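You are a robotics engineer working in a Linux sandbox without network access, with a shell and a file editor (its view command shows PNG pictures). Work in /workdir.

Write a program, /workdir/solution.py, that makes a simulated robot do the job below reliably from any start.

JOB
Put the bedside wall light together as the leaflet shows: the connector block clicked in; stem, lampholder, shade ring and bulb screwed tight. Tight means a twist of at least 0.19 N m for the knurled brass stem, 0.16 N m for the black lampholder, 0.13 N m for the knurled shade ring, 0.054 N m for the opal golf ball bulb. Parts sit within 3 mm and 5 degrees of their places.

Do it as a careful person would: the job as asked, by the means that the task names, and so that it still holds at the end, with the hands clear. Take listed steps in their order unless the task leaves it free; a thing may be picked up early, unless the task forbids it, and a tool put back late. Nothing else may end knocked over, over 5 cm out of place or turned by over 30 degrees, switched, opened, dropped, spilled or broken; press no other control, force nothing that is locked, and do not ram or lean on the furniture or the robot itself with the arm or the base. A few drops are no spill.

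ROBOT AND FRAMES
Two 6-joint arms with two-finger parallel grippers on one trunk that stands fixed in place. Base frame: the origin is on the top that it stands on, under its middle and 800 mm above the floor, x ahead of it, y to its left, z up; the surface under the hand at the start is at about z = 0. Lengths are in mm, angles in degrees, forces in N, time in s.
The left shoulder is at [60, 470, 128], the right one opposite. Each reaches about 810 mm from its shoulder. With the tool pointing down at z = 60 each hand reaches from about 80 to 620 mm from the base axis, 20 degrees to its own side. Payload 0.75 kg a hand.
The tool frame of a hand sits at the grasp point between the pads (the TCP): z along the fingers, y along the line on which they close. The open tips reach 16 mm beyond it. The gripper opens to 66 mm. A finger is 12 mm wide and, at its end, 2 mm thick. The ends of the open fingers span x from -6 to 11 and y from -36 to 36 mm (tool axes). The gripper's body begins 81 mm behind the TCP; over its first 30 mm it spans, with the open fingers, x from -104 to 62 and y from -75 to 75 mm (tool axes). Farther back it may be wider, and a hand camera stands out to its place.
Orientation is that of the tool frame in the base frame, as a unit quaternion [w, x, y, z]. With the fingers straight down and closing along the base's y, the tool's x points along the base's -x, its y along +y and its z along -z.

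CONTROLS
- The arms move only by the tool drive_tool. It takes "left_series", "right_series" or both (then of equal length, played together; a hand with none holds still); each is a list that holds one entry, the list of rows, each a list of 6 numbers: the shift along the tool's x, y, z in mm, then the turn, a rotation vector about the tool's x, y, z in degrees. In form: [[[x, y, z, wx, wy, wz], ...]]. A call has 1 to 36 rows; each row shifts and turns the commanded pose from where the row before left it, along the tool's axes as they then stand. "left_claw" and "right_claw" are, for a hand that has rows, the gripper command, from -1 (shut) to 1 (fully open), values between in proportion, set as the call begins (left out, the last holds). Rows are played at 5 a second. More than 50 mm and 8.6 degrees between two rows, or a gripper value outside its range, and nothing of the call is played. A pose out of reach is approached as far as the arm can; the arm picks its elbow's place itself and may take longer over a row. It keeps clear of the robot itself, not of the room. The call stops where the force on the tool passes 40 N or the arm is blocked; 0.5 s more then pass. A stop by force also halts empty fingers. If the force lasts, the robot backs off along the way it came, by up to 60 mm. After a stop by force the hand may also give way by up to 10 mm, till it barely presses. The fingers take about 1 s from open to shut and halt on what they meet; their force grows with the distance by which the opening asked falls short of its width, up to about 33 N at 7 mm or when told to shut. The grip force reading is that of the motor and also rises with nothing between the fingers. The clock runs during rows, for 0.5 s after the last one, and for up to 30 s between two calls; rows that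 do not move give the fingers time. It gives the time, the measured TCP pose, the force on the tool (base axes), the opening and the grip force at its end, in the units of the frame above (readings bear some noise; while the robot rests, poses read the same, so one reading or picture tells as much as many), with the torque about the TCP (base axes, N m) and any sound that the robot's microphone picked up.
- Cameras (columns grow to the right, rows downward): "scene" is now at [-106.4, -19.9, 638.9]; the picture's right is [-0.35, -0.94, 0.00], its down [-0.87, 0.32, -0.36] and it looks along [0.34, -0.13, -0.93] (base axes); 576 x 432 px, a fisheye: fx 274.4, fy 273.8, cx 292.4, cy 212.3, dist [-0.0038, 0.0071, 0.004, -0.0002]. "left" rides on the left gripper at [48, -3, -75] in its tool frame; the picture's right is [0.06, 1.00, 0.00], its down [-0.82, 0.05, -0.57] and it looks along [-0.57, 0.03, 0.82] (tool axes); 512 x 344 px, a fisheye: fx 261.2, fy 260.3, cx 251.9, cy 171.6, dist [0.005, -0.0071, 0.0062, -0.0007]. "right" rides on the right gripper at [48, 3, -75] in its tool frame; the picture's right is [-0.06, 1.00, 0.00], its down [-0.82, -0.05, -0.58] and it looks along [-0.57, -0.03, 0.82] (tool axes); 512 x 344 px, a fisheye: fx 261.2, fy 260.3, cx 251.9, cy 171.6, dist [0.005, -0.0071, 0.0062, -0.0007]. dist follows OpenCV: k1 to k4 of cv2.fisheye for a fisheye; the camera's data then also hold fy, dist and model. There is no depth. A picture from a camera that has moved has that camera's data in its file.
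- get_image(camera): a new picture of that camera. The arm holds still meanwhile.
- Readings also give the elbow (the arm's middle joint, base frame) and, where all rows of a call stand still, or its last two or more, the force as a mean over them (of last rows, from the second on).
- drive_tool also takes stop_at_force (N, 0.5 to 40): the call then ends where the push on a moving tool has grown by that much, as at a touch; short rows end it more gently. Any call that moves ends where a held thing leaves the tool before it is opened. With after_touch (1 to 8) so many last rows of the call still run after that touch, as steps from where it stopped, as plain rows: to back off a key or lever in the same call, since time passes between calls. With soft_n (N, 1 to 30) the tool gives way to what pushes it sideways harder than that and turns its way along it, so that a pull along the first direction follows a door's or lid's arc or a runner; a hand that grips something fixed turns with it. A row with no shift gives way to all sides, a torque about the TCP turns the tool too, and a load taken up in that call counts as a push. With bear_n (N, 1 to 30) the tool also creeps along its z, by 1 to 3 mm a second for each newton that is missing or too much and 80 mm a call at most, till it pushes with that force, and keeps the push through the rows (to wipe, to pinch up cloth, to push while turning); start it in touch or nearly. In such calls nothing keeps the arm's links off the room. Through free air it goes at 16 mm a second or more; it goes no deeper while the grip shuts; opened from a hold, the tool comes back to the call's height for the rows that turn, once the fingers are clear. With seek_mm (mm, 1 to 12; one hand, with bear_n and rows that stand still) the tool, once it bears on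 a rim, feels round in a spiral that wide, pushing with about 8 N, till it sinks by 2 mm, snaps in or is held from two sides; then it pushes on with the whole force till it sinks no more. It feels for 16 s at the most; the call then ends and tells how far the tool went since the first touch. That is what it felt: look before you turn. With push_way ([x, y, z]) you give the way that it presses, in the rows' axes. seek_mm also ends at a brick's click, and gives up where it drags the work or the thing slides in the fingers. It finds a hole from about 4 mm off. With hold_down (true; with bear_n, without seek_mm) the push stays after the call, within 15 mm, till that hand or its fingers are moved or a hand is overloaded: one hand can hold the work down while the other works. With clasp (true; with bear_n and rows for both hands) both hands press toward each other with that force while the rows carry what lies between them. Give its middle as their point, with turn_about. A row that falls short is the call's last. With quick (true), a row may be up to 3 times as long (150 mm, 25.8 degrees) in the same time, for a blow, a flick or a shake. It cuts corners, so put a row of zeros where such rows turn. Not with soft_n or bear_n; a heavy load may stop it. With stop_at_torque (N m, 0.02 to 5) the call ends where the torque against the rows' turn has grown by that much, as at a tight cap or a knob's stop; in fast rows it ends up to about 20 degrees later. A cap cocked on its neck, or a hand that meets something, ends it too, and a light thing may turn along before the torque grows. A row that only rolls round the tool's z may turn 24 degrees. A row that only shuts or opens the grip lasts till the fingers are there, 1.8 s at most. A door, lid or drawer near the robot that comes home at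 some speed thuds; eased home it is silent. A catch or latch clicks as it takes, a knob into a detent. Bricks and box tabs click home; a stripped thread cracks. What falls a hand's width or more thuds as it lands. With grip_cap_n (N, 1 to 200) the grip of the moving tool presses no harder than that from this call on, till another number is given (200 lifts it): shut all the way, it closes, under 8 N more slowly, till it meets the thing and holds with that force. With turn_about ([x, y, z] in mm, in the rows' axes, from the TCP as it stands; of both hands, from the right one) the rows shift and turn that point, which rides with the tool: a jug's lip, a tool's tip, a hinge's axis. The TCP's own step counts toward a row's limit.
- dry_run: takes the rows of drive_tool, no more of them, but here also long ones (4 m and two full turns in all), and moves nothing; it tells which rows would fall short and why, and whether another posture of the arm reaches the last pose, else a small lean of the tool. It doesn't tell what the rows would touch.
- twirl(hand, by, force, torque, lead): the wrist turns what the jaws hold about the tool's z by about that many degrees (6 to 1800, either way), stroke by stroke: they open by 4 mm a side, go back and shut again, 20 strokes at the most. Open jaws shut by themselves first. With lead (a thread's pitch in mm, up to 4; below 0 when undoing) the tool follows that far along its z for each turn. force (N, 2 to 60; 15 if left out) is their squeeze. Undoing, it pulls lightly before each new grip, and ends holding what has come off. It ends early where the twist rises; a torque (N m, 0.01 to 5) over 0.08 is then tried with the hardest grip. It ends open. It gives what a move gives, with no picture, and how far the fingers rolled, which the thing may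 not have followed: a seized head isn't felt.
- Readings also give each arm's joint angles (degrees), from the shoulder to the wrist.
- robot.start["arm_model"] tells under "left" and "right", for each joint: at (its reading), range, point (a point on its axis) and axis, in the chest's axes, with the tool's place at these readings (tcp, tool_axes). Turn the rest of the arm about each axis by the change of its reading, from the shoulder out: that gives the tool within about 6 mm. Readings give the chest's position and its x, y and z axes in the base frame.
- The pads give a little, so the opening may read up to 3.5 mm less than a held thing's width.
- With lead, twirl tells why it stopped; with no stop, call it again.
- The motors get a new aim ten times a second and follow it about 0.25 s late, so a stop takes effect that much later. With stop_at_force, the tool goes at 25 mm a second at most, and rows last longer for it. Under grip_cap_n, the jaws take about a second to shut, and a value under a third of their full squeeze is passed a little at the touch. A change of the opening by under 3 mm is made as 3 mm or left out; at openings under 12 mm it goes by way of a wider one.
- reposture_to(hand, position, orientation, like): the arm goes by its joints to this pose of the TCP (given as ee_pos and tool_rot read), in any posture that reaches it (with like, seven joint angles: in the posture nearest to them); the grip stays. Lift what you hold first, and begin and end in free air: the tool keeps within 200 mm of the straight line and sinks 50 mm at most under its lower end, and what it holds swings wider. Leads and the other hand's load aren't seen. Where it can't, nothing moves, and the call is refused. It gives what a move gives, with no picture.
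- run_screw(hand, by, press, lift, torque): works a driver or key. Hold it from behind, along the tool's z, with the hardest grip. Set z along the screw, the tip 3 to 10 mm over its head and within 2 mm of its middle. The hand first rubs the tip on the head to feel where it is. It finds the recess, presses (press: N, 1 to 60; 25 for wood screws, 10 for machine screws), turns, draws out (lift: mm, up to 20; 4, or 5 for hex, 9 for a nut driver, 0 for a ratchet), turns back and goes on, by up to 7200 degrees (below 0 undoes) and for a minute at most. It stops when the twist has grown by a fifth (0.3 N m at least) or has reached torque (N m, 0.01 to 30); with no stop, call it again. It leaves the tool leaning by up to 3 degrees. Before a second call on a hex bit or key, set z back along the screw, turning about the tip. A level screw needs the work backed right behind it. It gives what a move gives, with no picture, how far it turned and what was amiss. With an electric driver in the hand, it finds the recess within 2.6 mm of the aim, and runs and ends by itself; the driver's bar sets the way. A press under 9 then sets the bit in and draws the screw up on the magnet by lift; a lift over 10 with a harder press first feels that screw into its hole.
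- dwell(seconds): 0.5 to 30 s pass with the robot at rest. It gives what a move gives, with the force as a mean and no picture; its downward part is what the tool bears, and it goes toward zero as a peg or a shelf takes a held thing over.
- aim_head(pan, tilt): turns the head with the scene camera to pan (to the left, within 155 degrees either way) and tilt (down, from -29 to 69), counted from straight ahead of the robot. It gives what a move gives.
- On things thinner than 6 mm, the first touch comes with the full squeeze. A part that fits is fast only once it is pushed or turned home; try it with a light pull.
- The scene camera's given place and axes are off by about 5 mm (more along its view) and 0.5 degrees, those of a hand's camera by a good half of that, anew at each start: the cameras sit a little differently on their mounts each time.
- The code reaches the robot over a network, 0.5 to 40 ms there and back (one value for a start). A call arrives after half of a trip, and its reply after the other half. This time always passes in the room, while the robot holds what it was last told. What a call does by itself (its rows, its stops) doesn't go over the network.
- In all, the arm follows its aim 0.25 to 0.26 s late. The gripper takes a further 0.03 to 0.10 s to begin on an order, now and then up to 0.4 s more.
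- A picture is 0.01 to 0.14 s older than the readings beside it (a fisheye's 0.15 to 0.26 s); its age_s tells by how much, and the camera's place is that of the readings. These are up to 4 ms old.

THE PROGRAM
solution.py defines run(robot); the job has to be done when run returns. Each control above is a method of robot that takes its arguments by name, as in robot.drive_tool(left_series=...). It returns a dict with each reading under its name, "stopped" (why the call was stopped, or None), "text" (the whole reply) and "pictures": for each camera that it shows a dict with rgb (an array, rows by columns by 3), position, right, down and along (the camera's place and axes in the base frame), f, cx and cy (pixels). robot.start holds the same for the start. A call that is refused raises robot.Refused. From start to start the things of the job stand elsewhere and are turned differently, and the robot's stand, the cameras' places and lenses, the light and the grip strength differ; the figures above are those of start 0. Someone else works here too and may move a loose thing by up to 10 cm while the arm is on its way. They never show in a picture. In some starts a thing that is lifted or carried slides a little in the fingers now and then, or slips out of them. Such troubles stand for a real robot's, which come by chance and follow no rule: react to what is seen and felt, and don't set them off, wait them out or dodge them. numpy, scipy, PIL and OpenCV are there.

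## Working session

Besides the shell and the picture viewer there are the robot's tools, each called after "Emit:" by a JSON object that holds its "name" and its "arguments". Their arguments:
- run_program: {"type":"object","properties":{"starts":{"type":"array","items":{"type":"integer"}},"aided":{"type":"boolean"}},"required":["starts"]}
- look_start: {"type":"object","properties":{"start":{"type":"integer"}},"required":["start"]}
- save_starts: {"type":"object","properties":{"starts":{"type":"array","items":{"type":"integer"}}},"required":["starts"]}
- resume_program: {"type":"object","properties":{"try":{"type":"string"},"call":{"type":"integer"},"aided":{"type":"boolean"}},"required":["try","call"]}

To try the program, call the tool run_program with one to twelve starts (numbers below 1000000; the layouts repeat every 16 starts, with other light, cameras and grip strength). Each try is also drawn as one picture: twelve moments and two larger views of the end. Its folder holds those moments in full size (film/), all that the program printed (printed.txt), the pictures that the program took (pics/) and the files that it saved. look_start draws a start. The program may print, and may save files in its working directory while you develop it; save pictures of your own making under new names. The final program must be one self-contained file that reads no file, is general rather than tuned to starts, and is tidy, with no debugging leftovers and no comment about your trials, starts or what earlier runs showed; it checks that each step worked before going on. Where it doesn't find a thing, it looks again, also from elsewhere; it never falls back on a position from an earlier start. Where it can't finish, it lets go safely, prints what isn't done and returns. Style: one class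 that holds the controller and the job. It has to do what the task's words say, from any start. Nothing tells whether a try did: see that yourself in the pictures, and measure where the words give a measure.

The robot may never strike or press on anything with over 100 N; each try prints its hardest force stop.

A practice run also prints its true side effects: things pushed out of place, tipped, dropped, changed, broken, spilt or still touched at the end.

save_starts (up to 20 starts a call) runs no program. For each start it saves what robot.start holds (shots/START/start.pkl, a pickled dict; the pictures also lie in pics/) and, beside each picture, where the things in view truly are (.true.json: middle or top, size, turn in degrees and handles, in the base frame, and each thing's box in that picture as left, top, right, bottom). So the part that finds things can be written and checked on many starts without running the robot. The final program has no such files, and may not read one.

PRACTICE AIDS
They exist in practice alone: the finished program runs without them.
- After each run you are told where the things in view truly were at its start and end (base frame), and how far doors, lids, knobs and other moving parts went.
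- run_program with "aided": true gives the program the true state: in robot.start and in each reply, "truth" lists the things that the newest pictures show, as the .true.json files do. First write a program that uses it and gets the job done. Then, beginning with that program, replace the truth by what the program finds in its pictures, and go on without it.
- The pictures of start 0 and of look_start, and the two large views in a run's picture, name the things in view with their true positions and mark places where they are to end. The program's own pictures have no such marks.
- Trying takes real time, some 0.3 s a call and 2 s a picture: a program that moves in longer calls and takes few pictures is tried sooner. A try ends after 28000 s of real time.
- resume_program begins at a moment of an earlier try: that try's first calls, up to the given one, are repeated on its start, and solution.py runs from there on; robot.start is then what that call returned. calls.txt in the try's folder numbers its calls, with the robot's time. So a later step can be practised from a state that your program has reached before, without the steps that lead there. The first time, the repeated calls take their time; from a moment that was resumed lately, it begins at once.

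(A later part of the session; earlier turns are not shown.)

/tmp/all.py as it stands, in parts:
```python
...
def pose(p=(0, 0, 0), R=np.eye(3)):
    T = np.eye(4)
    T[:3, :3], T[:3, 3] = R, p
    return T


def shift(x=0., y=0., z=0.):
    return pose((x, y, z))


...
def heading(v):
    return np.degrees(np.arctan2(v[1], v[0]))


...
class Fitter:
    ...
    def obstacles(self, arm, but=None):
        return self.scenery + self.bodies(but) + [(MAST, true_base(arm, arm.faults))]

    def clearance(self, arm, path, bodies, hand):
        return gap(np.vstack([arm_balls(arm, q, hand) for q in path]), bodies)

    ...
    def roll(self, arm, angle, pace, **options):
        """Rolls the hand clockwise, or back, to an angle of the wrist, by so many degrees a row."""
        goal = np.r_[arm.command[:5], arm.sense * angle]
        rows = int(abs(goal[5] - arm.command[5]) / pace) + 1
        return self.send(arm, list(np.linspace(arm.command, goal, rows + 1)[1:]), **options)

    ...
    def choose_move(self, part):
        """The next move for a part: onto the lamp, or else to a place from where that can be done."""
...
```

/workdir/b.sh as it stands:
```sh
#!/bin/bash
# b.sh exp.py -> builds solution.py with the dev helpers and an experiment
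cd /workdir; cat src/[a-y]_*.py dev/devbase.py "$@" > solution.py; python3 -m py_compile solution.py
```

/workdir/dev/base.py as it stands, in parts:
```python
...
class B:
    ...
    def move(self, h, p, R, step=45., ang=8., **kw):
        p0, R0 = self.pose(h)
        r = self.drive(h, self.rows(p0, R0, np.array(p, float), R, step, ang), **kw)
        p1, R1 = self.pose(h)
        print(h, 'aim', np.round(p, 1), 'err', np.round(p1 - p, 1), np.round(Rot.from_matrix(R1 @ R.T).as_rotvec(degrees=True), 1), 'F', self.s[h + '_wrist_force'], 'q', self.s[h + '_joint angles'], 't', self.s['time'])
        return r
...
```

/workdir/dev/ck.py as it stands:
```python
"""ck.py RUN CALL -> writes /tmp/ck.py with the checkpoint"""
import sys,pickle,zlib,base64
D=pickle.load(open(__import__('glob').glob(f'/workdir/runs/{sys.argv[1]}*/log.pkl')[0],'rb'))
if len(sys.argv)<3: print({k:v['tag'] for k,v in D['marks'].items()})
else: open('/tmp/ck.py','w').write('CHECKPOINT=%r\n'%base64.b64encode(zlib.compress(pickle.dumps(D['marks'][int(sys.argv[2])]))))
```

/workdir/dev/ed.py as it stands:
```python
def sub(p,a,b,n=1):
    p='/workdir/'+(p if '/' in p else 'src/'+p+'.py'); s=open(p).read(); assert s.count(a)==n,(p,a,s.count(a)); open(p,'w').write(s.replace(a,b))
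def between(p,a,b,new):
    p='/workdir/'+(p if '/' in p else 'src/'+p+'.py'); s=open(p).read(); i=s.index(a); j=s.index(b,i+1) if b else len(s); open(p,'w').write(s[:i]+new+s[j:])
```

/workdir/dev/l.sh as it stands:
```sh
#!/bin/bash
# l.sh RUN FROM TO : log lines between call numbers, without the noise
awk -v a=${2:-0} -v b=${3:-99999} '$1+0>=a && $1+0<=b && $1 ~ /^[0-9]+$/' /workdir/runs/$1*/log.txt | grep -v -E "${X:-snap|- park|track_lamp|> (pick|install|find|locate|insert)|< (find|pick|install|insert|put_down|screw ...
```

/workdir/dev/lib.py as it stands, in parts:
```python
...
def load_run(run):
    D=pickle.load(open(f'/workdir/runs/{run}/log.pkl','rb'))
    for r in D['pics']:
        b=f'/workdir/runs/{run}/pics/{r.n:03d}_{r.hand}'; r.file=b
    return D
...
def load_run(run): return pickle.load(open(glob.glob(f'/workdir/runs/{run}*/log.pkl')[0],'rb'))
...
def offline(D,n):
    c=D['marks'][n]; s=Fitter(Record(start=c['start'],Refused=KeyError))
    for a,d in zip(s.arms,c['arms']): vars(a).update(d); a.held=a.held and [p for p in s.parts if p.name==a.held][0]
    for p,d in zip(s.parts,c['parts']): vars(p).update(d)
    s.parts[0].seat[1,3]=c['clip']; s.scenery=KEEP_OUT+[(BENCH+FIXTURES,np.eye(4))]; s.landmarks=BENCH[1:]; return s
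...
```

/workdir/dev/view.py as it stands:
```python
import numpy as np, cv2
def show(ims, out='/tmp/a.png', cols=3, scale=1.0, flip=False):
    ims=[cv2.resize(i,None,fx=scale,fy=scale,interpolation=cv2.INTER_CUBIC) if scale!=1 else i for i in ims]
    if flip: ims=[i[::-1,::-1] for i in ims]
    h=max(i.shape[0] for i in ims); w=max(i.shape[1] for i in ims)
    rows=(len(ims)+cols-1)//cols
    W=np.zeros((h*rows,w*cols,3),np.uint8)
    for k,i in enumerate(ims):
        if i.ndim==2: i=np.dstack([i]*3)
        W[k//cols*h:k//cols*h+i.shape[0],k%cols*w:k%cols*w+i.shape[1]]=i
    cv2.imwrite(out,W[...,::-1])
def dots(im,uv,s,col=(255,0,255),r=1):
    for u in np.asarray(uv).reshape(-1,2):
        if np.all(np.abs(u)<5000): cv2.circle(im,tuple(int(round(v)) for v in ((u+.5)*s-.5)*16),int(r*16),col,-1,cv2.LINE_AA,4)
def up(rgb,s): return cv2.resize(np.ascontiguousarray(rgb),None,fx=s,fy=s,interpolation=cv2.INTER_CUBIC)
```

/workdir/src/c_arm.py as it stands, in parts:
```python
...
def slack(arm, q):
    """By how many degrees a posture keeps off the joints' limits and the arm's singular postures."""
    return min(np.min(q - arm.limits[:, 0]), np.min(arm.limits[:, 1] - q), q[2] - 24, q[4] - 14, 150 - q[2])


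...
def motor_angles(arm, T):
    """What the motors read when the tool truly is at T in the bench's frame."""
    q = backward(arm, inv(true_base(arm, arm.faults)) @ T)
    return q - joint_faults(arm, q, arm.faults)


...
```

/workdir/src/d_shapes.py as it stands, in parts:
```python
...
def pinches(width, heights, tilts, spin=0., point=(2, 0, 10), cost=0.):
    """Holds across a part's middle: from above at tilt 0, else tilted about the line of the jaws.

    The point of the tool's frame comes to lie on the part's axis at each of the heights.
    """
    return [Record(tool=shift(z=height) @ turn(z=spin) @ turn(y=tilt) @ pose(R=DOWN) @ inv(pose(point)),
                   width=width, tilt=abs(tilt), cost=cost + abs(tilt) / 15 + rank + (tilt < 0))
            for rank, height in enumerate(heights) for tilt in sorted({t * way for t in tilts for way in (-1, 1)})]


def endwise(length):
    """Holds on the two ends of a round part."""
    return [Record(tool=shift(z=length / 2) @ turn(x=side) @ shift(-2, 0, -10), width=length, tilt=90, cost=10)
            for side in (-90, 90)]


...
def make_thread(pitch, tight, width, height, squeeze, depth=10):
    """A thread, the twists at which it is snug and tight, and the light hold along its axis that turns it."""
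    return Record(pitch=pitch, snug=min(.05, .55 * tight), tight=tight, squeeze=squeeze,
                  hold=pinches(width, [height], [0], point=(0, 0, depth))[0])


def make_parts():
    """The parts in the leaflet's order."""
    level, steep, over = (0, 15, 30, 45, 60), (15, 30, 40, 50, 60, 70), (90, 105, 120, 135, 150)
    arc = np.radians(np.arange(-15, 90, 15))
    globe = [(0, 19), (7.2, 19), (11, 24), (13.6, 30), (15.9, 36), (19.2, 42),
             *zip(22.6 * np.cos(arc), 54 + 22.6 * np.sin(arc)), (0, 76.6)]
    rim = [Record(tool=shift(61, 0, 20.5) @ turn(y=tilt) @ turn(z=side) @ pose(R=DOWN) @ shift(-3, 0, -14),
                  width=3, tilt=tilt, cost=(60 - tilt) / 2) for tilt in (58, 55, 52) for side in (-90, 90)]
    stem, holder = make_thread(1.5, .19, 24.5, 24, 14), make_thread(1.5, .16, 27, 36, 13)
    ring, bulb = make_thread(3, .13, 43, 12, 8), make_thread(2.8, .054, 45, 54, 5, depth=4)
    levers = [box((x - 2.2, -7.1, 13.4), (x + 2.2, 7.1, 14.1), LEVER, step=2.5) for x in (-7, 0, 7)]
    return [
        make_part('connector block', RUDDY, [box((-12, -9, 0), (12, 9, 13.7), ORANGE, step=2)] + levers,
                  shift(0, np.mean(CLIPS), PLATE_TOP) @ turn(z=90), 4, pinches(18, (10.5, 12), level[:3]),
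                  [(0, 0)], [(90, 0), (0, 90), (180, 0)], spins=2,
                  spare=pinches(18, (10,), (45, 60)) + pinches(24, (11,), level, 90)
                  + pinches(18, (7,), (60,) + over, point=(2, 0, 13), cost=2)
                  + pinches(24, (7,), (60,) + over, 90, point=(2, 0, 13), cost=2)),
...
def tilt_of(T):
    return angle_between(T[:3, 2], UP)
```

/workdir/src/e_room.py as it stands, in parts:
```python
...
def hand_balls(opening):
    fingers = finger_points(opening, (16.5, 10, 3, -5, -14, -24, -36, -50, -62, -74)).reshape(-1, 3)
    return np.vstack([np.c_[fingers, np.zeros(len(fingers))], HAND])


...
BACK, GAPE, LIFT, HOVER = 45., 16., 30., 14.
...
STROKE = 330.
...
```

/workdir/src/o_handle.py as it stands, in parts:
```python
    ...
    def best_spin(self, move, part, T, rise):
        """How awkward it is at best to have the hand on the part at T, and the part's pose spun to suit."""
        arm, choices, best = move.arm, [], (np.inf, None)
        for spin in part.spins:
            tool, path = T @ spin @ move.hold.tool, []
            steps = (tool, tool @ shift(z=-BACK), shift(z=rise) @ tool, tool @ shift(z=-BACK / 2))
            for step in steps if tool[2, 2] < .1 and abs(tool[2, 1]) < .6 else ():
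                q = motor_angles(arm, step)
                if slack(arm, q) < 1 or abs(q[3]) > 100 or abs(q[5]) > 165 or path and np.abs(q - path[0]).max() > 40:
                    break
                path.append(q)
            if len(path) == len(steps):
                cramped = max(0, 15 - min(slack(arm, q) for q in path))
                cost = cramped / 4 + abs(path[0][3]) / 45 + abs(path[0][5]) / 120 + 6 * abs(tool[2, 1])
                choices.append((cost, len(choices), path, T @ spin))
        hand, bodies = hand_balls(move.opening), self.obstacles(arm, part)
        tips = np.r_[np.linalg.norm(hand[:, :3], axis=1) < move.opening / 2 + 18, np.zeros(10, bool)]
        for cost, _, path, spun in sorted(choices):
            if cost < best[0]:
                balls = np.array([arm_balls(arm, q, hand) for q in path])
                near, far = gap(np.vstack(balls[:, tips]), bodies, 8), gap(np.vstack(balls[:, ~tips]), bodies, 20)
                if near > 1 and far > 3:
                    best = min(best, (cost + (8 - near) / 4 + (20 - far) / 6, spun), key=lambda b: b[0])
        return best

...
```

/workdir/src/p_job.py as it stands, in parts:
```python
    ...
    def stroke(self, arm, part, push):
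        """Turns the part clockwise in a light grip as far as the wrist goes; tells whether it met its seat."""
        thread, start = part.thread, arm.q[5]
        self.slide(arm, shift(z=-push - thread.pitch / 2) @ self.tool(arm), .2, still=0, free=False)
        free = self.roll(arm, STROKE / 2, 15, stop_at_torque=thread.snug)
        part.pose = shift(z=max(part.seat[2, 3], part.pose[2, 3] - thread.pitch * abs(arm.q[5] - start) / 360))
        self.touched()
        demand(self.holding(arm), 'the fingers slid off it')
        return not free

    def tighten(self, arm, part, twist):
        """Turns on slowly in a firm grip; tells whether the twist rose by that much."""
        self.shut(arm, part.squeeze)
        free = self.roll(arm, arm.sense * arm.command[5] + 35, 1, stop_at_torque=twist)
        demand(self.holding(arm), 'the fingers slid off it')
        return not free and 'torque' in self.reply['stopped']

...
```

Emit:
{"name": "run_program", "arguments": {"starts": [0,1,5,8], "aided": true}}

```text
start 0: the program ran to its end; ended at 830 s after 397 calls; force stops 0; side effects: none; picture: runs/021_start0/film.png
truly, at the start (base frame, mm): brass wall light cover middle [245.0, 200.0, 25.0], turned -90.0 degrees; brass lampholder cup middle [325.0, 123.0, 20.0], turned -23.0 degrees; enamel dish shade middle [305.0, -205.0, 25.0], turned -90.0 degrees; lever connector block middle [151.0, 187.0, 19.0], turned -117.0 degrees; knurled brass stem middle [154.0, 0.0, 25.0], turned -1.0 degrees; black lampholder middle [361.0, 205.0, 31.0], turned 139.0 degrees; knurled shade ring middle [261.0, -323.0, 19.0], turned -8.0 degrees; opal golf ball bulb middle [370.0, -323.0, 30.0], turned 170.0 degrees; arbor press ram middle [475.0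, -330.0, 190.0], slid to -0.0 (shut 0.0, open 40.0); fluted dowel middle [475.0, -330.0, 82.0], slid to 0.0 (shut 0.0, open 25.0); arbor press lever middle [525.0, -378.0, 308.0], turned to -0.0 degrees (shut 0.0, open 100.0); oak wall light pattress middle [260.0, -10.0, 40.0], turned -90.0 degrees; dowel joint block middle [475.0, -330.0, 50.0], turned -90.0 degrees; wall kit board middle [260.0, -10.0, 14.0], turned -90.0 degrees; bedside wall light leaflet middle [524.0, 12.0, 133.0], turned -90.0 degrees; glue gun switch middle [250.0, -620.0, 149.0], turned to -8.0 degrees (shut -8.0, open 8.0)
truly, at the end (base frame, mm): brass wall light cover middle [260.0, -11.0, 43.0], turned -90.0 degrees; brass lampholder cup middle [260.0, -11.0, 104.0], turned -47.0 degrees; enamel dish shade middle [305.0, -205.0, 25.0], turned -90.0 degrees; knurled brass stem middle [260.0, -10.0, 83.0], turned -174.0 degrees; black lampholder middle [260.0, -10.0, 124.0], turned -17.0 degrees; knurled shade ring middle [261.0, -323.0, 19.0], turned -8.0 degrees; opal golf ball bulb middle [370.0, -323.0, 30.0], turned 170.0 degrees; drill driver chuck middle [337.0, 410.0, 208.0], turned to -0.0 degrees (shut 0.0, open 360.0); oak wall light pattress middle [260.0, -10.0, 40.0], turned -90.0 degrees; glue gun switch middle [250.0, -620.0, 149.0], turned to -8.0 degrees (shut -8.0, open 8.0); glue gun trigger middle [241.0, -604.0, 85.0], slid to -0.0 (shut 0.0, open 12.0); wall kit board middle [260.0, -10.0, 14.0], turned -90.0 degrees
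truly, parts that move: arbor press ram slides from 0 (shut) to 40 (open) mm: -0 at the start, -0 to -0 on the way, -0 at the end; fluted dowel slides from 0 (shut) to 25 (open) mm: 0 at the start, 0 to 0 on the way, 0 at the end; arbor press lever turns from 0 (shut) to 100 (open) degrees: -0 at the start, -0 to -0 on the way, -0 at the end; glue gun switch turns from -8 (shut) to 8 (open) degrees: -8 at the start, -8 to -8 on the way, -8 at the end; drill driver trigger slides from 0 (shut) to 8 (open) mm: -0 at the start, -0 to -0 on the way, -0 at the end; drill driver battery release button slides from 0 (shut) to 4 (open) mm: -0 at the start, -0 to -0 on the way, -0 at the end; glue gun trigger slides from 0 (shut) to 12 (open) mm: -0 at the start, -0 to -0 on the way, -0 at the end; drill driver chuck turns from 0 (shut) to 360 (open) degrees: -0 at the start, -0 to -0 on the way, -0 at the end
connector block: fitted
brass cover: fitted
stem: fitted
cup: fitted
lampholder: fitted
shade: no hand can bring it to its seat
shade: no hand can bring it to its seat
shade: no hand can bring it to its seat
shade: no hand can bring it to its seat
shade: no hand can bring it to its seat
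Stopped: dev: too many setbacks.
Not done: shade, shade ring, bulb.

start 1: the program ran to its end; ended at 867 s after 425 calls; force stops 1, the hardest at 40 N; side effects: none; picture: runs/021_start1/film.png
truly, at the start (base frame, mm): brass wall light cover middle [295.0, 150.0, 25.0], turned -90.0 degrees; brass lampholder cup middle [414.0, -69.0, 20.0], turned -148.0 degrees; enamel dish shade middle [355.0, -255.0, 25.0], turned -90.0 degrees; lever connector block middle [237.0, 212.0, 19.0], turned 155.0 degrees; knurled brass stem middle [236.0, 155.0, 25.0], turned 102.0 degrees; black lampholder middle [414.0, 156.0, 31.0], turned -85.0 degrees; knurled shade ring middle [228.0, -149.0, 19.0], turned -91.0 degrees; opal golf ball bulb middle [317.0, -378.0, 30.0], turned -152.0 degrees; arbor press ram middle [525.0, -380.0, 190.0], slid to -0.0 (shut 0.0, open 40.0); arbor press lever middle [575.0, -428.0, 308.0], turned to -0.0 degrees (shut 0.0, open 100.0); fluted dowel middle [525.0, -380.0, 82.0], slid to 0.0 (shut 0.0, open 25.0); dowel joint block middle [525.0, -380.0, 50.0], turned -90.0 degrees; glue gun switch middle [300.0, -670.0, 149.0], turned to -8.0 degrees (shut -8.0, open 8.0); glue gun trigger middle [291.0, -654.0, 85.0], slid to -0.0 (shut 0.0, open 12.0); drill driver chuck middle [387.0, 360.0, 208.0], turned to -0.0 degrees (shut 0.0, open 360.0); oak wall light pattress middle [310.0, -60.0, 40.0], turned -90.0 degrees
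truly, at the end (base frame, mm): brass wall light cover middle [308.0, -59.0, 43.0], turned 90.0 degrees; brass lampholder cup middle [309.0, -58.0, 104.0], turned -140.0 degrees; enamel dish shade middle [355.0, -255.0, 25.0], turned -90.0 degrees; knurled brass stem middle [309.0, -59.0, 83.0], turned -47.0 degrees; black lampholder middle [309.0, -59.0, 124.0], turned -40.0 degrees; knurled shade ring middle [228.0, -149.0, 19.0], turned -91.0 degrees; opal golf ball bulb middle [317.0, -378.0, 30.0], turned -152.0 degrees; drill driver chuck middle [387.0, 360.0, 208.0], turned to -0.0 degrees (shut 0.0, open 360.0); opened caulk cartridge middle [309.0, 447.0, 29.0], turned -94.0 degrees; oak wall light pattress middle [309.0, -59.0, 40.0], turned -90.0 degrees; wall kit board middle [310.0, -60.0, 14.0], turned -90.0 degrees
truly, parts that move: arbor press ram slides from 0 (shut) to 40 (open) mm: -0 at the start, -0 to -0 on the way, -0 at the end; arbor press lever turns from 0 (shut) to 100 (open) degrees: -0 at the start, -0 to -0 on the way, -0 at the end; fluted dowel slides from 0 (shut) to 25 (open) mm: 0 at the start, 0 to 0 on the way, 0 at the end; glue gun switch turns from -8 (shut) to 8 (open) degrees: -8 at the start, -8 to -8 on the way, -8 at the end; glue gun trigger slides from 0 (shut) to 12 (open) mm: -0 at the start, -0 to -0 on the way, -0 at the end; drill driver chuck turns from 0 (shut) to 360 (open) degrees: -0 at the start, -0 to -0 on the way, -0 at the end; drill driver trigger slides from 0 (shut) to 8 (open) mm: -0 at the start, -0 to -0 on the way, -0 at the end; laser level switch turns from -8 (shut) to 8 (open) degrees: -8 at the start, -8 to -8 on the way, -8 at the end
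connector block: fitted
brass cover: it has been moved
brass cover: fitted
stem: the fingers met something
stem: fitted
cup: fitted
lampholder: fitted
shade: no hand can bring it to its seat
shade: no hand can bring it to its seat
shade: no hand can bring it to its seat
Stopped: dev: too many setbacks.
Not done: shade, shade ring, bulb.

start 5: the program ran to its end; ended at 1002 s after 546 calls; force stops 0; side effects: none; picture: runs/021_start5/film.png
truly, at the start (base frame, mm): brass wall light cover middle [306.0, 285.0, 25.0], turned -84.0 degrees; brass lampholder cup middle [377.0, 217.0, 20.0], turned -7.0 degrees; enamel dish shade middle [355.0, -105.0, 25.0], turned -90.0 degrees; lever connector block middle [206.0, 187.0, 19.0], turned -164.0 degrees; knurled brass stem middle [229.0, 271.0, 25.0], turned 144.0 degrees; black lampholder middle [429.0, 350.0, 31.0], turned 45.0 degrees; knurled shade ring middle [230.0, -70.0, 19.0], turned -90.0 degrees; opal golf ball bulb middle [444.0, -395.0, 18.0], turned 140.0 degrees; drill driver chuck middle [387.0, 510.0, 208.0], turned to -0.0 degrees (shut 0.0, open 360.0); oak wall light pattress middle [310.0, 90.0, 40.0], turned -90.0 degrees; wall kit board middle [310.0, 90.0, 14.0], turned -90.0 degrees; drill driver trigger middle [482.0, 510.0, 160.0], slid to -0.0 (shut 0.0, open 8.0); drill driver direction switch middle [512.0, 506.0, 175.0], slid to 0.0 (shut 0.0, open 8.0); drill driver middle [495.0, 510.0, 144.0], turned 90.0 degrees; bedside wall light leaflet middle [563.0, 88.0, 133.0], turned -89.0 degrees; laser level switch middle [590.0, 400.0, 88.0], turned to -8.0 degrees (shut -8.0, open 8.0)
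truly, at the end (base frame, mm): brass wall light cover middle [311.0, 89.0, 43.0], turned -90.0 degrees; brass lampholder cup middle [310.0, 91.0, 104.0], turned -26.0 degrees; enamel dish shade middle [355.0, -105.0, 25.0], turned -90.0 degrees; knurled brass stem middle [310.0, 90.0, 83.0], turned 5.0 degrees; black lampholder middle [310.0, 90.0, 124.0], turned -38.0 degrees; knurled shade ring middle [230.0, -70.0, 19.0], turned -90.0 degrees; opal golf ball bulb middle [444.0, -395.0, 18.0], turned 140.0 degrees; glue gun switch middle [300.0, -520.0, 149.0], turned to -8.0 degrees (shut -8.0, open 8.0); glue gun middle [286.0, -496.0, 73.0], turned -150.0 degrees; oak wall light pattress middle [310.0, 90.0, 40.0], turned -91.0 degrees; wall kit board middle [310.0, 90.0, 14.0], turned -90.0 degrees
truly, parts that move: drill driver chuck turns from 0 (shut) to 360 (open) degrees: -0 at the start, -0 to -0 on the way, -0 at the end; drill driver trigger slides from 0 (shut) to 8 (open) mm: -0 at the start, -0 to -0 on the way, -0 at the end; drill driver direction switch slides from 0 (shut) to 8 (open) mm: 0 at the start, 0 to 0 on the way, 0 at the end; laser level switch turns from -8 (shut) to 8 (open) degrees: -8 at the start, -8 to -8 on the way, -8 at the end; drill driver battery release button slides from 0 (shut) to 4 (open) mm: -0 at the start, -0 to -0 on the way, -0 at the end; glue gun switch turns from -8 (shut) to 8 (open) degrees: -8 at the start, -8 to -8 on the way, -8 at the end; glue gun trigger slides from 0 (shut) to 12 (open) mm: -0 at the start, -0 to -0 on the way, -0 at the end; arbor press ram slides from 0 (shut) to 40 (open) mm: -0 at the start, -0 to -0 on the way, -0 at the end
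connector block: it does not go in
connector block: fitted
brass cover: fitted
stem: it slipped out of the fingers
stem: fitted
cup: fitted
lampholder: fitted
shade: no hand can bring it to its seat
shade: no hand can bring it to its seat
shade: no hand can bring it to its seat
Stopped: dev: too many setbacks.
Not done: shade, shade ring, bulb.

start 8: the program ran to its end; ended at 952 s after 480 calls; force stops 0; side effects: none; picture: runs/021_start8/film.png
truly, at the start (base frame, mm): brass wall light cover middle [295.0, 250.0, 25.0], turned -90.0 degrees; brass lampholder cup middle [410.0, 58.0, 20.0], turned -89.0 degrees; enamel dish shade middle [355.0, -155.0, 25.0], turned -90.0 degrees; lever connector block middle [210.0, 223.0, 19.0], turned 25.0 degrees; knurled brass stem middle [237.0, 83.0, 25.0], turned -155.0 degrees; black lampholder middle [371.0, 278.0, 31.0], turned 139.0 degrees; knurled shade ring middle [196.0, -111.0, 19.0], turned 37.0 degrees; opal golf ball bulb middle [310.0, -319.0, 27.0], turned -150.0 degrees; drill driver chuck middle [387.0, 460.0, 208.0], turned to -0.0 degrees (shut 0.0, open 360.0); arbor press ram middle [525.0, -280.0, 190.0], slid to -0.0 (shut 0.0, open 40.0); oak wall light pattress middle [310.0, 40.0, 40.0], turned -90.0 degrees; wall kit board middle [310.0, 40.0, 14.0], turned -90.0 degrees; drill driver trigger middle [482.0, 460.0, 160.0], slid to -0.0 (shut 0.0, open 8.0); drill driver direction switch middle [512.0, 456.0, 175.0], slid to 0.0 (shut 0.0, open 8.0); drill driver middle [495.0, 460.0, 144.0], turned 90.0 degrees; fluted dowel middle [525.0, -280.0, 82.0], slid to 0.0 (shut 0.0, open 25.0)
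truly, at the end (base frame, mm): brass wall light cover middle [311.0, 40.0, 43.0], turned 89.0 degrees; brass lampholder cup middle [311.0, 40.0, 104.0], turned -112.0 degrees; enamel dish shade middle [355.0, -155.0, 25.0], turned -90.0 degrees; knurled brass stem middle [310.0, 41.0, 83.0], turned -13.0 degrees; black lampholder middle [310.0, 41.0, 124.0], turned -115.0 degrees; knurled shade ring middle [196.0, -111.0, 19.0], turned 37.0 degrees; opal golf ball bulb middle [310.0, -319.0, 27.0], turned -150.0 degrees; glue gun switch middle [300.0, -570.0, 149.0], turned to -8.0 degrees (shut -8.0, open 8.0); drill driver chuck middle [387.0, 460.0, 208.0], turned to -0.0 degrees (shut 0.0, open 360.0); glue gun middle [286.0, -546.0, 73.0], turned -150.0 degrees
truly, parts that move: drill driver chuck turns from 0 (shut) to 360 (open) degrees: -0 at the start, -0 to -0 on the way, -0 at the end; arbor press ram slides from 0 (shut) to 40 (open) mm: -0 at the start, -0 to -0 on the way, -0 at the end; drill driver trigger slides from 0 (shut) to 8 (open) mm: -0 at the start, -0 to -0 on the way, -0 at the end; drill driver direction switch slides from 0 (shut) to 8 (open) mm: 0 at the start, 0 to 0 on the way, 0 at the end; fluted dowel slides from 0 (shut) to 25 (open) mm: 0 at the start, 0 to 0 on the way, 0 at the end; glue gun switch turns from -8 (shut) to 8 (open) degrees: -8 at the start, -8 to -8 on the way, -8 at the end; glue gun trigger slides from 0 (shut) to 12 (open) mm: -0 at the start, -0 to -0 on the way, -0 at the end; drill driver battery release button slides from 0 (shut) to 4 (open) mm: -0 at the start, -0 to -0 on the way, -0 at the end
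connector block: fitted
brass cover: fitted
stem: fitted
cup: fitted
lampholder: fitted
shade: no hand can bring it to its seat
shade: no hand can bring it to its seat
shade: no hand can bring it to its seat
shade: no hand can bring it to its seat
shade: no hand can bring it to its seat
Stopped: dev: too many setbacks.
Not done: shade, shade ring, bulb.
```

```bash
cd /workdir; for s in 0 1 5 8; do echo == $s; grep -E "XX|!!|tighten|< inspect" runs/021_start$s/log.txt | grep -v "torque grew\|no hand can bring" | sed -E 's/ +/ /g' | cut -c1-170; done; cat dev/lib.py | grep -n "def offline" -A14
```

```text
== 0
 75 152 !! None | snap
 83 166 < inspect True connector block: mine [-0.0 34.0 40.2] t0.6 ERR [-0.0 0.0 1.2] t0 y-90 
 112 223 < inspect True brass cover: mine [ 0.3 -0.7 43.0] t0.4 ERR [0.3 0.3 0.0] t0 y-90 
 215 441 - tighten True [l [ 0.4 0.4 89.8] t0 r-140 o23.6 F[ 1.6 -5.8 2.9] tw-0.06] 
 223 455 < inspect True stem: mine [-0.1 0.2 83.7] t1.9 ERR [-0.1 0.2 0.7] t0 y-168 
 254 517 < inspect True cup: mine [ 0.3 1.1 104.5] t0.4 ERR [0.3 1.1 0.5] t0 y-38 
 357 726 - tighten True [l [ 0.4 0.7 147.4] t0 r-164 o26.0 F[ 3.0 -6.1 5.8] tw-0.19] 
 365 741 < inspect True lampholder: mine [ -0.7 0.2 124.6] t0.7 ERR [-0.7 0.2 0.6] t0 y-17 
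 396 826 XX recover dev: too many setbacks
== 1
 63 130 !! stopped in row 3 (left hand): the force on the tool passed its limit at 40 N (the readings are from after the stop); the commanded pose is now the measured one
 71 146 < inspect True connector block: mine [ 0.1 33.9 39.9] t0.3 ERR [ 0.1 -0.1 0.9] t0 y90 
 79 164 XX confirm it has been moved [l [-15.1 224.7 80.7] t15 r-129 o65.7 F[ 4.9 -6.9 -1.1] tw-0.01]
 109 229 < inspect True brass cover: mine [-0.8 0.8 43.7] t1.3 ERR [ 0.2 -0.2 0.7] t0 y90 
 150 318 XX pick the fingers met something
 266 523 - tighten True [r [-0.3 -0.3 91.4] t0 r-156 o23.6 F[-2.0 -3.8 -0.1] tw0.04] 
 274 539 < inspect True stem: mine [ 0.7 -0.1 83.0] t0.6 ERR [ 0.7 -0.1 0.0] t0 y-42 
 303 595 < inspect True cup: mine [ -0.5 0.6 104.1] t0.2 ERR [0.5 0.6 0.1] t0 y-134 
 398 793 - tighten True [r [ -1.7 -0.5 146.9] t0 r-157 o26.0 F[-1.2 -2.5 -3.5] tw-0.09] 
 406 807 < inspect True lampholder: mine [ -0.3 -0.4 125.0] t0.4 ERR [-0.3 -0.4 1.0] t0 y-40 
 424 859 XX recover dev: too many setbacks
== 5
 121 194 XX insert it does not go in [l [-0.3 26.9 57.7] t0 r32 foot [-0.0 30.3 37.3] t0.3 o16.8 F[-1.1 -0.3 16.3] tw-0.02]
 156 250 !! None | snap
 164 264 < inspect True connector block: mine [ 0.2 33.8 39.9] t0.9 ERR [ 0.2 -0.2 0.9] t0 y91 
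 202 331 < inspect True brass cover: mine [ 1.1 -0.8 43.0] t1.2 ERR [ 0.1 0.2 -0.0] t0 y-90 
 239 404 !! stopped in row 7 (left hand): the held thing left the tool; the commanded pose is now the measured one | None
 239 406 XX pick it slipped out of the fingers
 360 622 - tighten True [l [-0.5 -0.7 90.5] t0 r-164 o23.8 F[ 0.2 0.7 -0.4] tw0.01] 
 368 636 < inspect True stem: mine [-0.2 -0.3 83.4] t1.1 ERR [-0.2 -0.3 0.4] t0 y10 
 400 694 < inspect True cup: mine [ -0.1 1.0 104.0] t0.1 ERR [-0.1 1.0 0.0] t0 y-20 
 519 935 - tighten True [l [ -0.4 -0.3 148.4] t0 r-159 o25.8 F[-2.0 2.6 0.4] tw-0.00] 
 527 949 < inspect True lampholder: mine [ -0.5 0.5 124.5] t1.5 ERR [-0.5 0.5 0.5] t0 y-38 
 545 996 XX recover dev: too many setbacks
== 8
 60 131 !! None | snap
 68 146 < inspect True connector block: mine [ 0.0 34.1 40.0] t0.7 ERR [0.0 0.1 1.0] t0 y-89 
 100 214 < inspect True brass cover: mine [ 1.2 -0.3 43.3] t0.2 ERR [0.2 0.7 0.3] t0 y90 
 219 441 - tighten True [l [-0.7 -0.0 89.1] t0 r-158 o23.5 F[-2.4 2.7 -0.2] tw0.03] 
 227 454 < inspect True stem: mine [-0.3 -0.5 84.5] t2.3 ERR [-0.3 -0.5 1.5] t0 y-7 
 261 515 < inspect True cup: mine [ 0.4 -0.4 104.7] t0.2 ERR [-0.6 0.6 0.7] t0 y-104 
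 400 785 - tighten True [l [ -1.1 0.5 146.3] t0 r-152 o26.5 F[-4.9 8.4 0.1] tw-0.01] 
 408 798 < inspect True lampholder: mine [ -2.5 1.4 125.5] t1.4 ERR [-2.5 1.4 1.5] t0 y-115 
 441 850 - tighten True [l [ 0.3 0.6 146.0] t0 r-156 o26.5 F[-3.6 7.2 -6.3] tw0.03] 
 449 863 < inspect True lampholder: mine [ -0.3 1.2 125.4] t1.7 ERR [-0.3 1.2 1.4] t0 y-115 
 479 945 XX recover dev: too many setbacks
86:def offline(D,n):
87-    c=D['marks'][n]; s=Fitter(Record(start=c['start'],Refused=KeyError))
88-    for a,d in zip(s.arms,c['arms']): vars(a).update(d); a.held=a.held and [p for p in s.parts if p.name==a.held][0]
89-    for p,d in zip(s.parts,c['parts']): vars(p).update(d)
90-    s.parts[0].seat[1,3]=c['clip']; s.scenery=KEEP_OUT+[(BENCH+FIXTURES,np.eye(4))]; s.landmarks=BENCH[1:]; return s
91-def pic_at(D,n): return [r for r in D['pics'] if r.n==n][0]
```

```bash
cd /workdir; python3 dev/ck.py 021_start0; dev/l.sh 021_start0 205 216; dev/l.sh 021_start0 340 358
```

```text
{33: 'find connector block', 79: 'inspect connector block', 83: 'find brass cover', 108: 'inspect brass cover', 112: 'find stem', 138: 'find stem', 219: 'inspect stem', 223: 'find cup', 250: 'inspect cup', 254: 'find lampholder', 281: 'find lampholder', 361: 'inspect lampholder', 365: 'find shade', 372: 'find shade', 378: 'find shade', 384: 'find shade', 390: 'find shade', 396: 'stop'}
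 208 420 fit stem <[0.0 0.0 56.6] t0.0 h0> -> <[0.4 0.3 56.2] t0.9 h-0> 0.49 of 102
 213 428 - shut [l [-0.0 0.9 90.1] t0 r-165 o24.2 F[-2.1 3.4 3.7] tw-0.01] 
 213 428 - regrip [l [-0.0 0.9 90.1] t0 r-165 o24.2 F[-2.1 3.4 3.7] tw-0.01] stem: mine [0.0 0.0 83.9] t0.0 ERR [0.0 0.0 -0.1] t0 y-156 
 214 430 - shut [l [-0.0 0.9 90.0] t0 r-165 o23.9 F[0.3 -0.7 4.8] tw0.00] 
 215 430 !! stopped in row 28 (left hand): the torque grew by the amount asked; the commanded pose is now the measured one | None
 215 441 roll to -129.8 at -139.9 tw -0.06
 215 441 - tighten True [l [0.4 0.4 89.8] t0 r-140 o23.6 F[1.6 -5.8 2.9] tw-0.06] 
 341 700 fit lampholder <[0.0 0.0 101.1] t0.0 h0> -> <[-0.0 -0.5 101.2] t0.6 h-0> 0.62 of 65
 345 706 - shut [l [0.1 0.4 148.0] t0 r-165 o26.7 F[0.7 -1.2 -0.7] tw0.03] 
 345 706 - regrip [l [0.1 0.4 148.0] t0 r-165 o26.7 F[0.7 -1.2 -0.7] tw0.03] lampholder: mine [0.0 0.0 126.1] t0.0 ERR [0.0 0.0 1.1] t0 y110 
 347 707 !! stopped in row 10 (left hand): the torque grew by the amount asked; the commanded pose is now the measured one | None
 347 711 - stroke True [l [-0.1 0.5 147.2] t0 r-45 o27.0 F[-1.6 4.0 -0.8] tw-0.27] 
 351 716 fit lampholder <[0.0 0.0 100.6] t0.0 h0> -> <[-0.3 -1.0 100.4] t0.3 h0> 0.56 of 61
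 355 722 - shut [l [0.3 0.4 147.3] t0 r-165 o26.7 F[-2.6 5.6 0.4] tw0.05] 
 355 722 - regrip [l [0.3 0.4 147.3] t0 r-165 o26.7 F[-2.6 5.6 0.4] tw0.05] lampholder: mine [0.0 0.0 125.5] t0.0 ERR [-0.0 0.0 1.5] t0 y-16 
 356 725 - shut [l [0.3 0.4 147.4] t0 r-165 o26.0 F[0.6 -1.7 5.7] tw-0.03] 
 357 725 !! stopped in row 4 (left hand): the torque grew by the amount asked; the commanded pose is now the measured one | None
 357 726 roll to -129.8 at -163.5 tw -0.19
 357 726 - tighten True [l [0.4 0.7 147.4] t0 r-164 o26.0 F[3.0 -6.1 5.8] tw-0.19] 
```

```bash
cd /workdir; cat > /tmp/t.py <<'E'
exec(open('dev/lib.py').read())
np.set_printoptions(precision=1,suppress=True,linewidth=200)
for run,n in (('021_start0',372),):
    D=load_run(run); s=offline(D,n); part=s.parts[5]
    print(part.pose[:3,3])
    for arm in s.arms:
        hold=part.holds[0]
        for spin in part.spins[::2]:
            for T,rise in ((part.seat,43),):
                tool=T@spin@hold.tool
                qs=[motor_angles(arm,st) for st in (tool, tool @ shift(z=-BACK), shift(z=rise) @ tool)]
                hand=hand_balls(19); bodies=s.obstacles(arm,part)
                print(arm.hand,'%4.0f'%heading(spin[:3,0]),tool[:3,3],'ty %.2f'%tool[2,1],qs[0],np.array([slack(arm,q) for q in qs]),'%.0f'%s.clearance(arm,qs,bodies,hand))
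E
python3 /tmp/t.py
```

```text
[  45.4 -194.6   12.1]
left    0 [ 72.9  -3.  147.9] ty -0.85 [ 47.8  68.2  11.3  54.7 132.2  -9.2] [-12.7 -12.7 -12.7] 25
left   30 [ 64.6  33.8 147.9] ty -0.85 [ 41.6  44.9  54.2  53.1 101.4 -11.9] [24.6 17.2 20.4] -4
left   60 [ 39.   61.6 147.9] ty -0.85 [ 40.4  20.1  97.3  62.3  68.6 -13.3] [49.9 51.7 53.2] -19
left   90 [  3.   72.9 147.9] ty -0.85 [ 49.9   2.2 123.2  81.6  34.  -10.7] [20.  23.3 21.9] 35
left  120 [-33.8  64.6 147.9] ty -0.85 [  73.4   -3.   129.9 -108.6   12.7 -150.2] [-1.3 -0.1 -0.6] 39
left  150 [-61.6  39.  147.9] ty -0.85 [  91.5    9.6  113.7  -74.7   52.  -156.3] [18.7 16.6  9.3] 34
left  180 [-72.9   3.  147.9] ty -0.85 [  95.2   30.2   81.2  -60.    84.1 -154.2] [20.8 19.4 15. ] -58
left -150 [-64.6 -33.8 147.9] ty -0.85 [  91.2   67.6   11.3  -61.2  123.2 -168.1] [-12.7 -12.7 -12.7] -47
left -120 [-39.  -61.6 147.9] ty -0.85 [  83.9   69.1   11.3  -53.4  140.8 -149.8] [-14.8 -17.  -16.8] -4
left  -90 [ -3.  -72.9 147.9] ty -0.85 [  75.    69.8   11.3  -31.9  154.2 -120.1] [-28.2 -29.6 -30.9] 1
left  -60 [ 33.8 -64.6 147.9] ty -0.85 [ 65.5  69.9  11.3   9.5 157.6 -71.2] [-31.6 -32.9 -34.7] -7
left  -30 [ 61.6 -39.  147.9] ty -0.85 [ 56.2  69.4  11.3  41.5 148.1 -31.5] [-22.1 -23.9 -24.4] 12
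right    0 [ 72.9  -3.  147.9] ty -0.85 [ 45.9  67.6  11.3  57.  132.3 162.1] [-12.7 -12.7 -12.7] 21
right   30 [ 64.6  33.8 147.9] ty -0.85 [ 54.5  68.8  11.3  43.1 147.7 139.2] [-21.7 -23.5 -24.1] 12
right   60 [ 39.   61.6 147.9] ty -0.85 [ 64.1  69.2  11.3  10.  156.6  98.6] [-30.6 -31.9 -33.8] -2
right   90 [  3.   72.9 147.9] ty -0.85 [ 73.8  69.1  11.3 -30.7 152.6  50.5] [-26.6 -28.1 -29.3] -6
right  120 [-33.8  64.6 147.9] ty -0.85 [ 83.1  68.3  11.3 -51.3 139.2  21.8] [-13.2 -15.5 -15.3] 19
right  150 [-61.6  39.  147.9] ty -0.85 [ 90.8  56.5  31.9 -53.9 116.3  13.8] [  7.9 -12.7 -12.7] -46
right  180 [-72.9   3.  147.9] ty -0.85 [ 95.3  26.6  86.3 -57.7  81.8  20. ] [43.4 38.1 40.5] -58
right -150 [-64.6 -33.8 147.9] ty -0.85 [ 92.1   6.1 117.7 -72.9  50.9  17.6] [32.3 30.9 36.4] -23
right -120 [-39.  -61.6 147.9] ty -0.85 [  73.3   -7.2  134.1 -109.    11.5   25.1] [-2.5 -1.2 -2. ] 39
right  -90 [ -3.  -72.9 147.9] ty -0.85 [ 47.9  -2.  128.1  85.   34.1 159.2] [15.8  9.7  0.7] 40
right  -60 [ 33.8 -64.6 147.9] ty -0.85 [ 37.9  16.1 103.2  65.   68.1 155.7] [19.3 18.1 12.3] 14
right  -30 [ 61.6 -39.  147.9] ty -0.85 [ 39.4  39.1  64.5  54.3  98.8 155.1] [19.9 16.6 14.1] 32
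```

```bash
cd /workdir; ls dev; python3 - <<'E'
exec(open('dev/ed.py').read())
sub('o_handle',"if tool[2, 2] < .1 and abs(tool[2, 1]) < .6 else ():","if tool[2, 2] < .1 and askew < .6 else ():")
sub('o_handle',"            steps = (tool, tool @ shift(z=-BACK), shift(z=rise) @ tool, tool @ shift(z=-BACK / 2))\n","            steps = (tool, tool @ shift(z=-BACK), shift(z=rise) @ tool, tool @ shift(z=-BACK / 2))\n            askew = abs(abs(tool[2, 1]) - move.hold.slant)\n")
sub('o_handle',"+ 6 * abs(tool[2, 1])","+ 6 * askew")
sub('d_shapes',"width=width, tilt=abs(tilt), cost=","width=width, tilt=abs(tilt), slant=0, cost=")
sub('d_shapes',"width=length, tilt=90, cost=10)","width=length, tilt=90, slant=0, cost=10)")
sub('d_shapes',"width=3, tilt=tilt, cost=","width=3, tilt=tilt, slant=.83, cost=")
sub('p_job',"""        free = self.roll(arm, STROKE / 2, 15, stop_at_torque=thread.snug)""","""        near = part.pose[2, 3] - part.seat[2, 3] < thread.pitch + 2
        free = self.roll(arm, STROKE / 2, 5 if near else 15, stop_at_torque=thread.snug)""")
sub('p_job',"arm.sense * arm.command[5] + 35, 1, stop","arm.sense * arm.command[5] + 28, .8, stop")
E
head -30 dev/tplan.py 2>/dev/null
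```

```text
ba1.py
ba2.py
base.py
base2.py
cal.py
cam.py
ck.py
col.py
devbase.py
dims.py
e1.py
e2.py
e3.py
ed.py
err1.py
err2.py
kin.py
l.sh
lag.py
lib.py
light.pkl
mont.py
old
stiff.py
thand.py
tsearch.py
view.py
x20.py
x21.py
x22.py
```

```bash
cd /workdir; python3 - <<'E'
exec(open('dev/ed.py').read())
sub('p_job',"""        near = part.pose[2, 3] - part.seat[2, 3] < thread.pitch + 2
        free = self.roll(arm, STROKE / 2, 5 if near else 15, stop_at_torque=thread.snug)""","""        pace = 7 if part.pose[2, 3] - part.seat[2, 3] < thread.pitch + 2 else 15
        free = self.roll(arm, min(STROKE / 2, arm.sense * arm.command[5] + 35 * pace), pace, stop_at_torque=thread.snug)""")
E
cat > /tmp/t.py <<'E'
exec(open('dev/lib.py').read())
import time
np.set_printoptions(precision=1,suppress=True,linewidth=200)
def br(T): return '<%s t%.0f h%.0f>'%(T[:3,3],tilt_of(T),heading(T[:3,2] if 10<tilt_of(T)<170 else T[:3,0]))
for run in ('021_start0','021_start1','021_start5','021_start8'):
    D=load_run(run); n=[k for k,v in D['marks'].items() if v['tag']=='find shade'][1]; s=offline(D,n)
    for part in s.parts[5:]:
        for k in range(4):
            t=time.time()
            try: m=s.choose_move(part)
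            except RuntimeError as e: print(run,part.name,br(part.pose),e); break
            print(run,part.name,m.arm.hand,m.hold.tilt,m.final,br(m.start),br(m.end),'%.1f'%m.cost,'%.0fs'%(time.time()-t)); part.pose=m.end
            if m.final: part.fitted=True; break
E
python3 /tmp/t.py
```

```text
021_start0 shade right 58 True <[  45.4 -194.6   12.1] t0 h150> <[  0.   0. 120.] t0 h-135> 6.6 0s
021_start0 shade ring <[   1.7 -312.7   12.3] t0 h0> no hand can bring it to its seat
021_start0 bulb right 105 False <[  72.8 -315.1   29.6] t85 h6> <[ -86.6 -150.    18.8] t73 h0> 15.6 2s
021_start0 bulb right 15 True <[ -86.6 -150.    18.8] t73 h0> <[  0.   0. 131.] t0 h-30> 5.5 1s
021_start1 shade right 58 True <[  44.5 -195.2   11.9] t0 h165> <[  0.   0. 120.] t0 h-150> 7.1 0s
021_start1 shade ring <[-83.7 -89.4  10.9] t0 h0> no hand can bring it to its seat
021_start1 bulb right 65 True <[ -30.9 -331.1   35.1] t91 h22> <[  0.   0. 131.] t0 h-30> 11.1 0s
021_start5 shade right 58 True <[  44.5 -196.1   11.9] t0 h150> <[  0.   0. 120.] t0 h-135> 6.6 0s
021_start5 shade ring <[ -80.7 -161.1   11.5] t0 h-0> no hand can bring it to its seat
021_start5 bulb right 45 True <[ 164.  -508.2    6.5] t73 h137> <[  0.   0. 131.] t0 h60> 5.8 0s
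021_start8 shade right 58 True <[  45.6 -195.    11.9] t0 h135> <[  0.   0. 120.] t0 h-75> 7.2 0s
021_start8 shade ring <[-116.4 -151.3   10.9] t1 h0> no hand can bring it to its seat
021_start8 bulb right 15 True <[  40.4 -370.    16. ] t60 h149> <[  0.   0. 131.] t0 h60> 4.7 0s
```

```bash
cd /workdir; python3 - <<'E'
exec(open('dev/ed.py').read())
sub('d_shapes',"make_thread(3, .13, 43, 12, 8)","make_thread(3, .13, 43, 14, 7)")
sub('d_shapes',"make_thread(1.5, .16, 27, 36, 13)","make_thread(1.5, .16, 27, 36, 10)")
exec(open('dev/lib.py').read())
D=load_run('021_start0')
for k,v in D['pics'][-1].truth.items():
    if any(w in k for w in ('ring','bulb','shade','holder')): print(v)
E
python3 /tmp/t.py | grep ring; ./b.sh; python3 dev/ck.py 021_start0 365; ./b.sh /tmp/ck.py
```

```text
{'name': 'brass lampholder cup', 'centre': [260.0, -11.0, 104.0], 'size': [44.0, 44.0, 16.0], 'yaw': -47.0, 'tilt': 0, 'foot_top_z': [96.0, 112.0]}
{'name': 'enamel dish shade', 'centre': [305.0, -205.0, 25.0], 'size': [140.0, 140.0, 25.0], 'yaw': -90.0, 'tilt': 0, 'foot_top_z': [12.0, 37.0]}
{'name': 'black lampholder', 'centre': [260.0, -10.0, 124.0], 'size': [40.0, 40.0, 50.0], 'yaw': -17.0, 'tilt': 0, 'foot_top_z': [99.0, 149.0]}
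{'name': 'knurled shade ring', 'centre': [261.0, -323.0, 19.0], 'size': [43.0, 43.0, 13.0], 'yaw': -8.0, 'tilt': 0, 'foot_top_z': [12.0, 25.0]}
{'name': 'opal golf ball bulb', 'centre': [370.0, -323.0, 30.0], 'size': [45.0, 45.0, 76.0], 'yaw': 170.0, 'tilt': 74, 'foot_top_z': [-4.0, 65.0]}
021_start0 shade ring right 0 True <[   1.7 -312.7   12.3] t0 h30> <[  0.   0. 122.] t0 h60> 2.5 0s
021_start1 shade ring right 15 False <[-83.7 -89.4  10.9] t0 h-165> <[-105.  100.   11.] t0 h135> 8.4 4s
021_start1 shade ring right 0 True <[-105.  100.   11.] t0 h105> <[  0.   0. 122.] t0 h60> 2.1 0s
021_start5 shade ring left 0 True <[ -80.7 -161.1   11.5] t0 h-75> <[  0.   0. 122.] t0 h-60> 1.9 0s
021_start8 shade ring right 0 False <[-116.4 -151.3   10.9] t1 h90> <[-105. -100.   11.] t0 h-165> 4.3 4s
021_start8 shade ring left 0 True <[-105. -100.   11.] t0 h-105> <[  0.   0. 122.] t0 h-60> 2.1 0s
```

Emit:
{"name": "resume_program", "arguments": {"try": "021_start0", "call": 365, "aided": true}}

```text
start 0: the program ran to its end; ended at 1240 s after 300 calls; force stops 0; side effects: none; picture: runs/022_start0/film.png
truly, at the start (base frame, mm): brass wall light cover middle [245.0, 200.0, 25.0], turned -90.0 degrees; brass lampholder cup middle [325.0, 123.0, 20.0], turned -23.0 degrees; enamel dish shade middle [305.0, -205.0, 25.0], turned -90.0 degrees; lever connector block middle [151.0, 187.0, 19.0], turned -117.0 degrees; knurled brass stem middle [154.0, 0.0, 25.0], turned -1.0 degrees; black lampholder middle [361.0, 205.0, 31.0], turned 139.0 degrees; knurled shade ring middle [261.0, -323.0, 19.0], turned -8.0 degrees; opal golf ball bulb middle [370.0, -323.0, 30.0], turned 170.0 degrees; arbor press ram middle [475.0, -330.0, 190.0],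 slid to -0.0 (shut 0.0, open 40.0); fluted dowel middle [475.0, -330.0, 82.0], slid to 0.0 (shut 0.0, open 25.0); arbor press lever middle [525.0, -378.0, 308.0], turned to -0.0 degrees (shut 0.0, open 100.0); oak wall light pattress middle [260.0, -10.0, 40.0], turned -90.0 degrees; dowel joint block middle [475.0, -330.0, 50.0], turned -90.0 degrees; wall kit board middle [260.0, -10.0, 14.0], turned -90.0 degrees; bedside wall light leaflet middle [524.0, 12.0, 133.0], turned -90.0 degrees; glue gun switch middle [250.0, -620.0, 149.0], turned to -8.0 degrees (shut -8.0, open 8.0)
truly, at the end (base frame, mm): brass wall light cover middle [266.0, -12.0, 47.0], turned -91.0 degrees; brass lampholder cup middle [260.0, -12.0, 108.0], turned -47.0 degrees; enamel dish shade middle [373.0, -51.0, 27.0], turned 52.0 degrees; black lampholder middle [258.0, -11.0, 128.0], turned -17.0 degrees; knurled shade ring middle [261.0, -323.0, 19.0], turned -8.0 degrees; opal golf ball bulb middle [370.0, -323.0, 30.0], turned 171.0 degrees; drill driver chuck middle [337.0, 410.0, 208.0], turned to -0.0 degrees (shut 0.0, open 360.0); glue gun switch middle [250.0, -620.0, 149.0], turned to -8.0 degrees (shut -8.0, open 8.0); oak wall light pattress middle [266.0, -11.0, 44.0], turned -91.0 degrees; wall kit board middle [260.0, -10.0, 14.0], turned -90.0 degrees
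truly, parts that move: arbor press ram slides from 0 (shut) to 40 (open) mm: -0 at the start, -0 to -0 on the way, -0 at the end; fluted dowel slides from 0 (shut) to 25 (open) mm: 0 at the start, 0 to 0 on the way, 0 at the end; arbor press lever turns from 0 (shut) to 100 (open) degrees: -0 at the start, -0 to -0 on the way, -0 at the end; glue gun switch turns from -8 (shut) to 8 (open) degrees: -8 at the start, -8 to -8 on the way, -8 at the end; drill driver trigger slides from 0 (shut) to 8 (open) mm: -0 at the start, -0 to -0 on the way, -0 at the end; drill driver battery release button slides from 0 (shut) to 4 (open) mm: -0 at the start, -0 to -0 on the way, -0 at the end; glue gun trigger slides from 0 (shut) to 12 (open) mm: -0 at the start, -0 to -0 on the way, -0 at the end; laser level switch turns from -8 (shut) to 8 (open) degrees: -8 at the start, -8 to -8 on the way, -8 at the end
connector block: fitted
brass cover: fitted
stem: fitted
cup: fitted
lampholder: fitted
shade: it has been moved
shade: it is nowhere to be seen
shade: the pattress can not be made out
shade: it does not go in
shade: it slipped out of the fingers
Stopped: dev: too many setbacks.
Not done: shade, shade ring, bulb.
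```

```bash
cd /workdir; X="- park|- withdraw|- release" dev/l.sh 022_start0 365 470 | head -70
```

```text
grep: invalid option -- ' '
Usage: grep [OPTION]... PATTERNS [FILE]...
Try 'grep --help' for more information.
```

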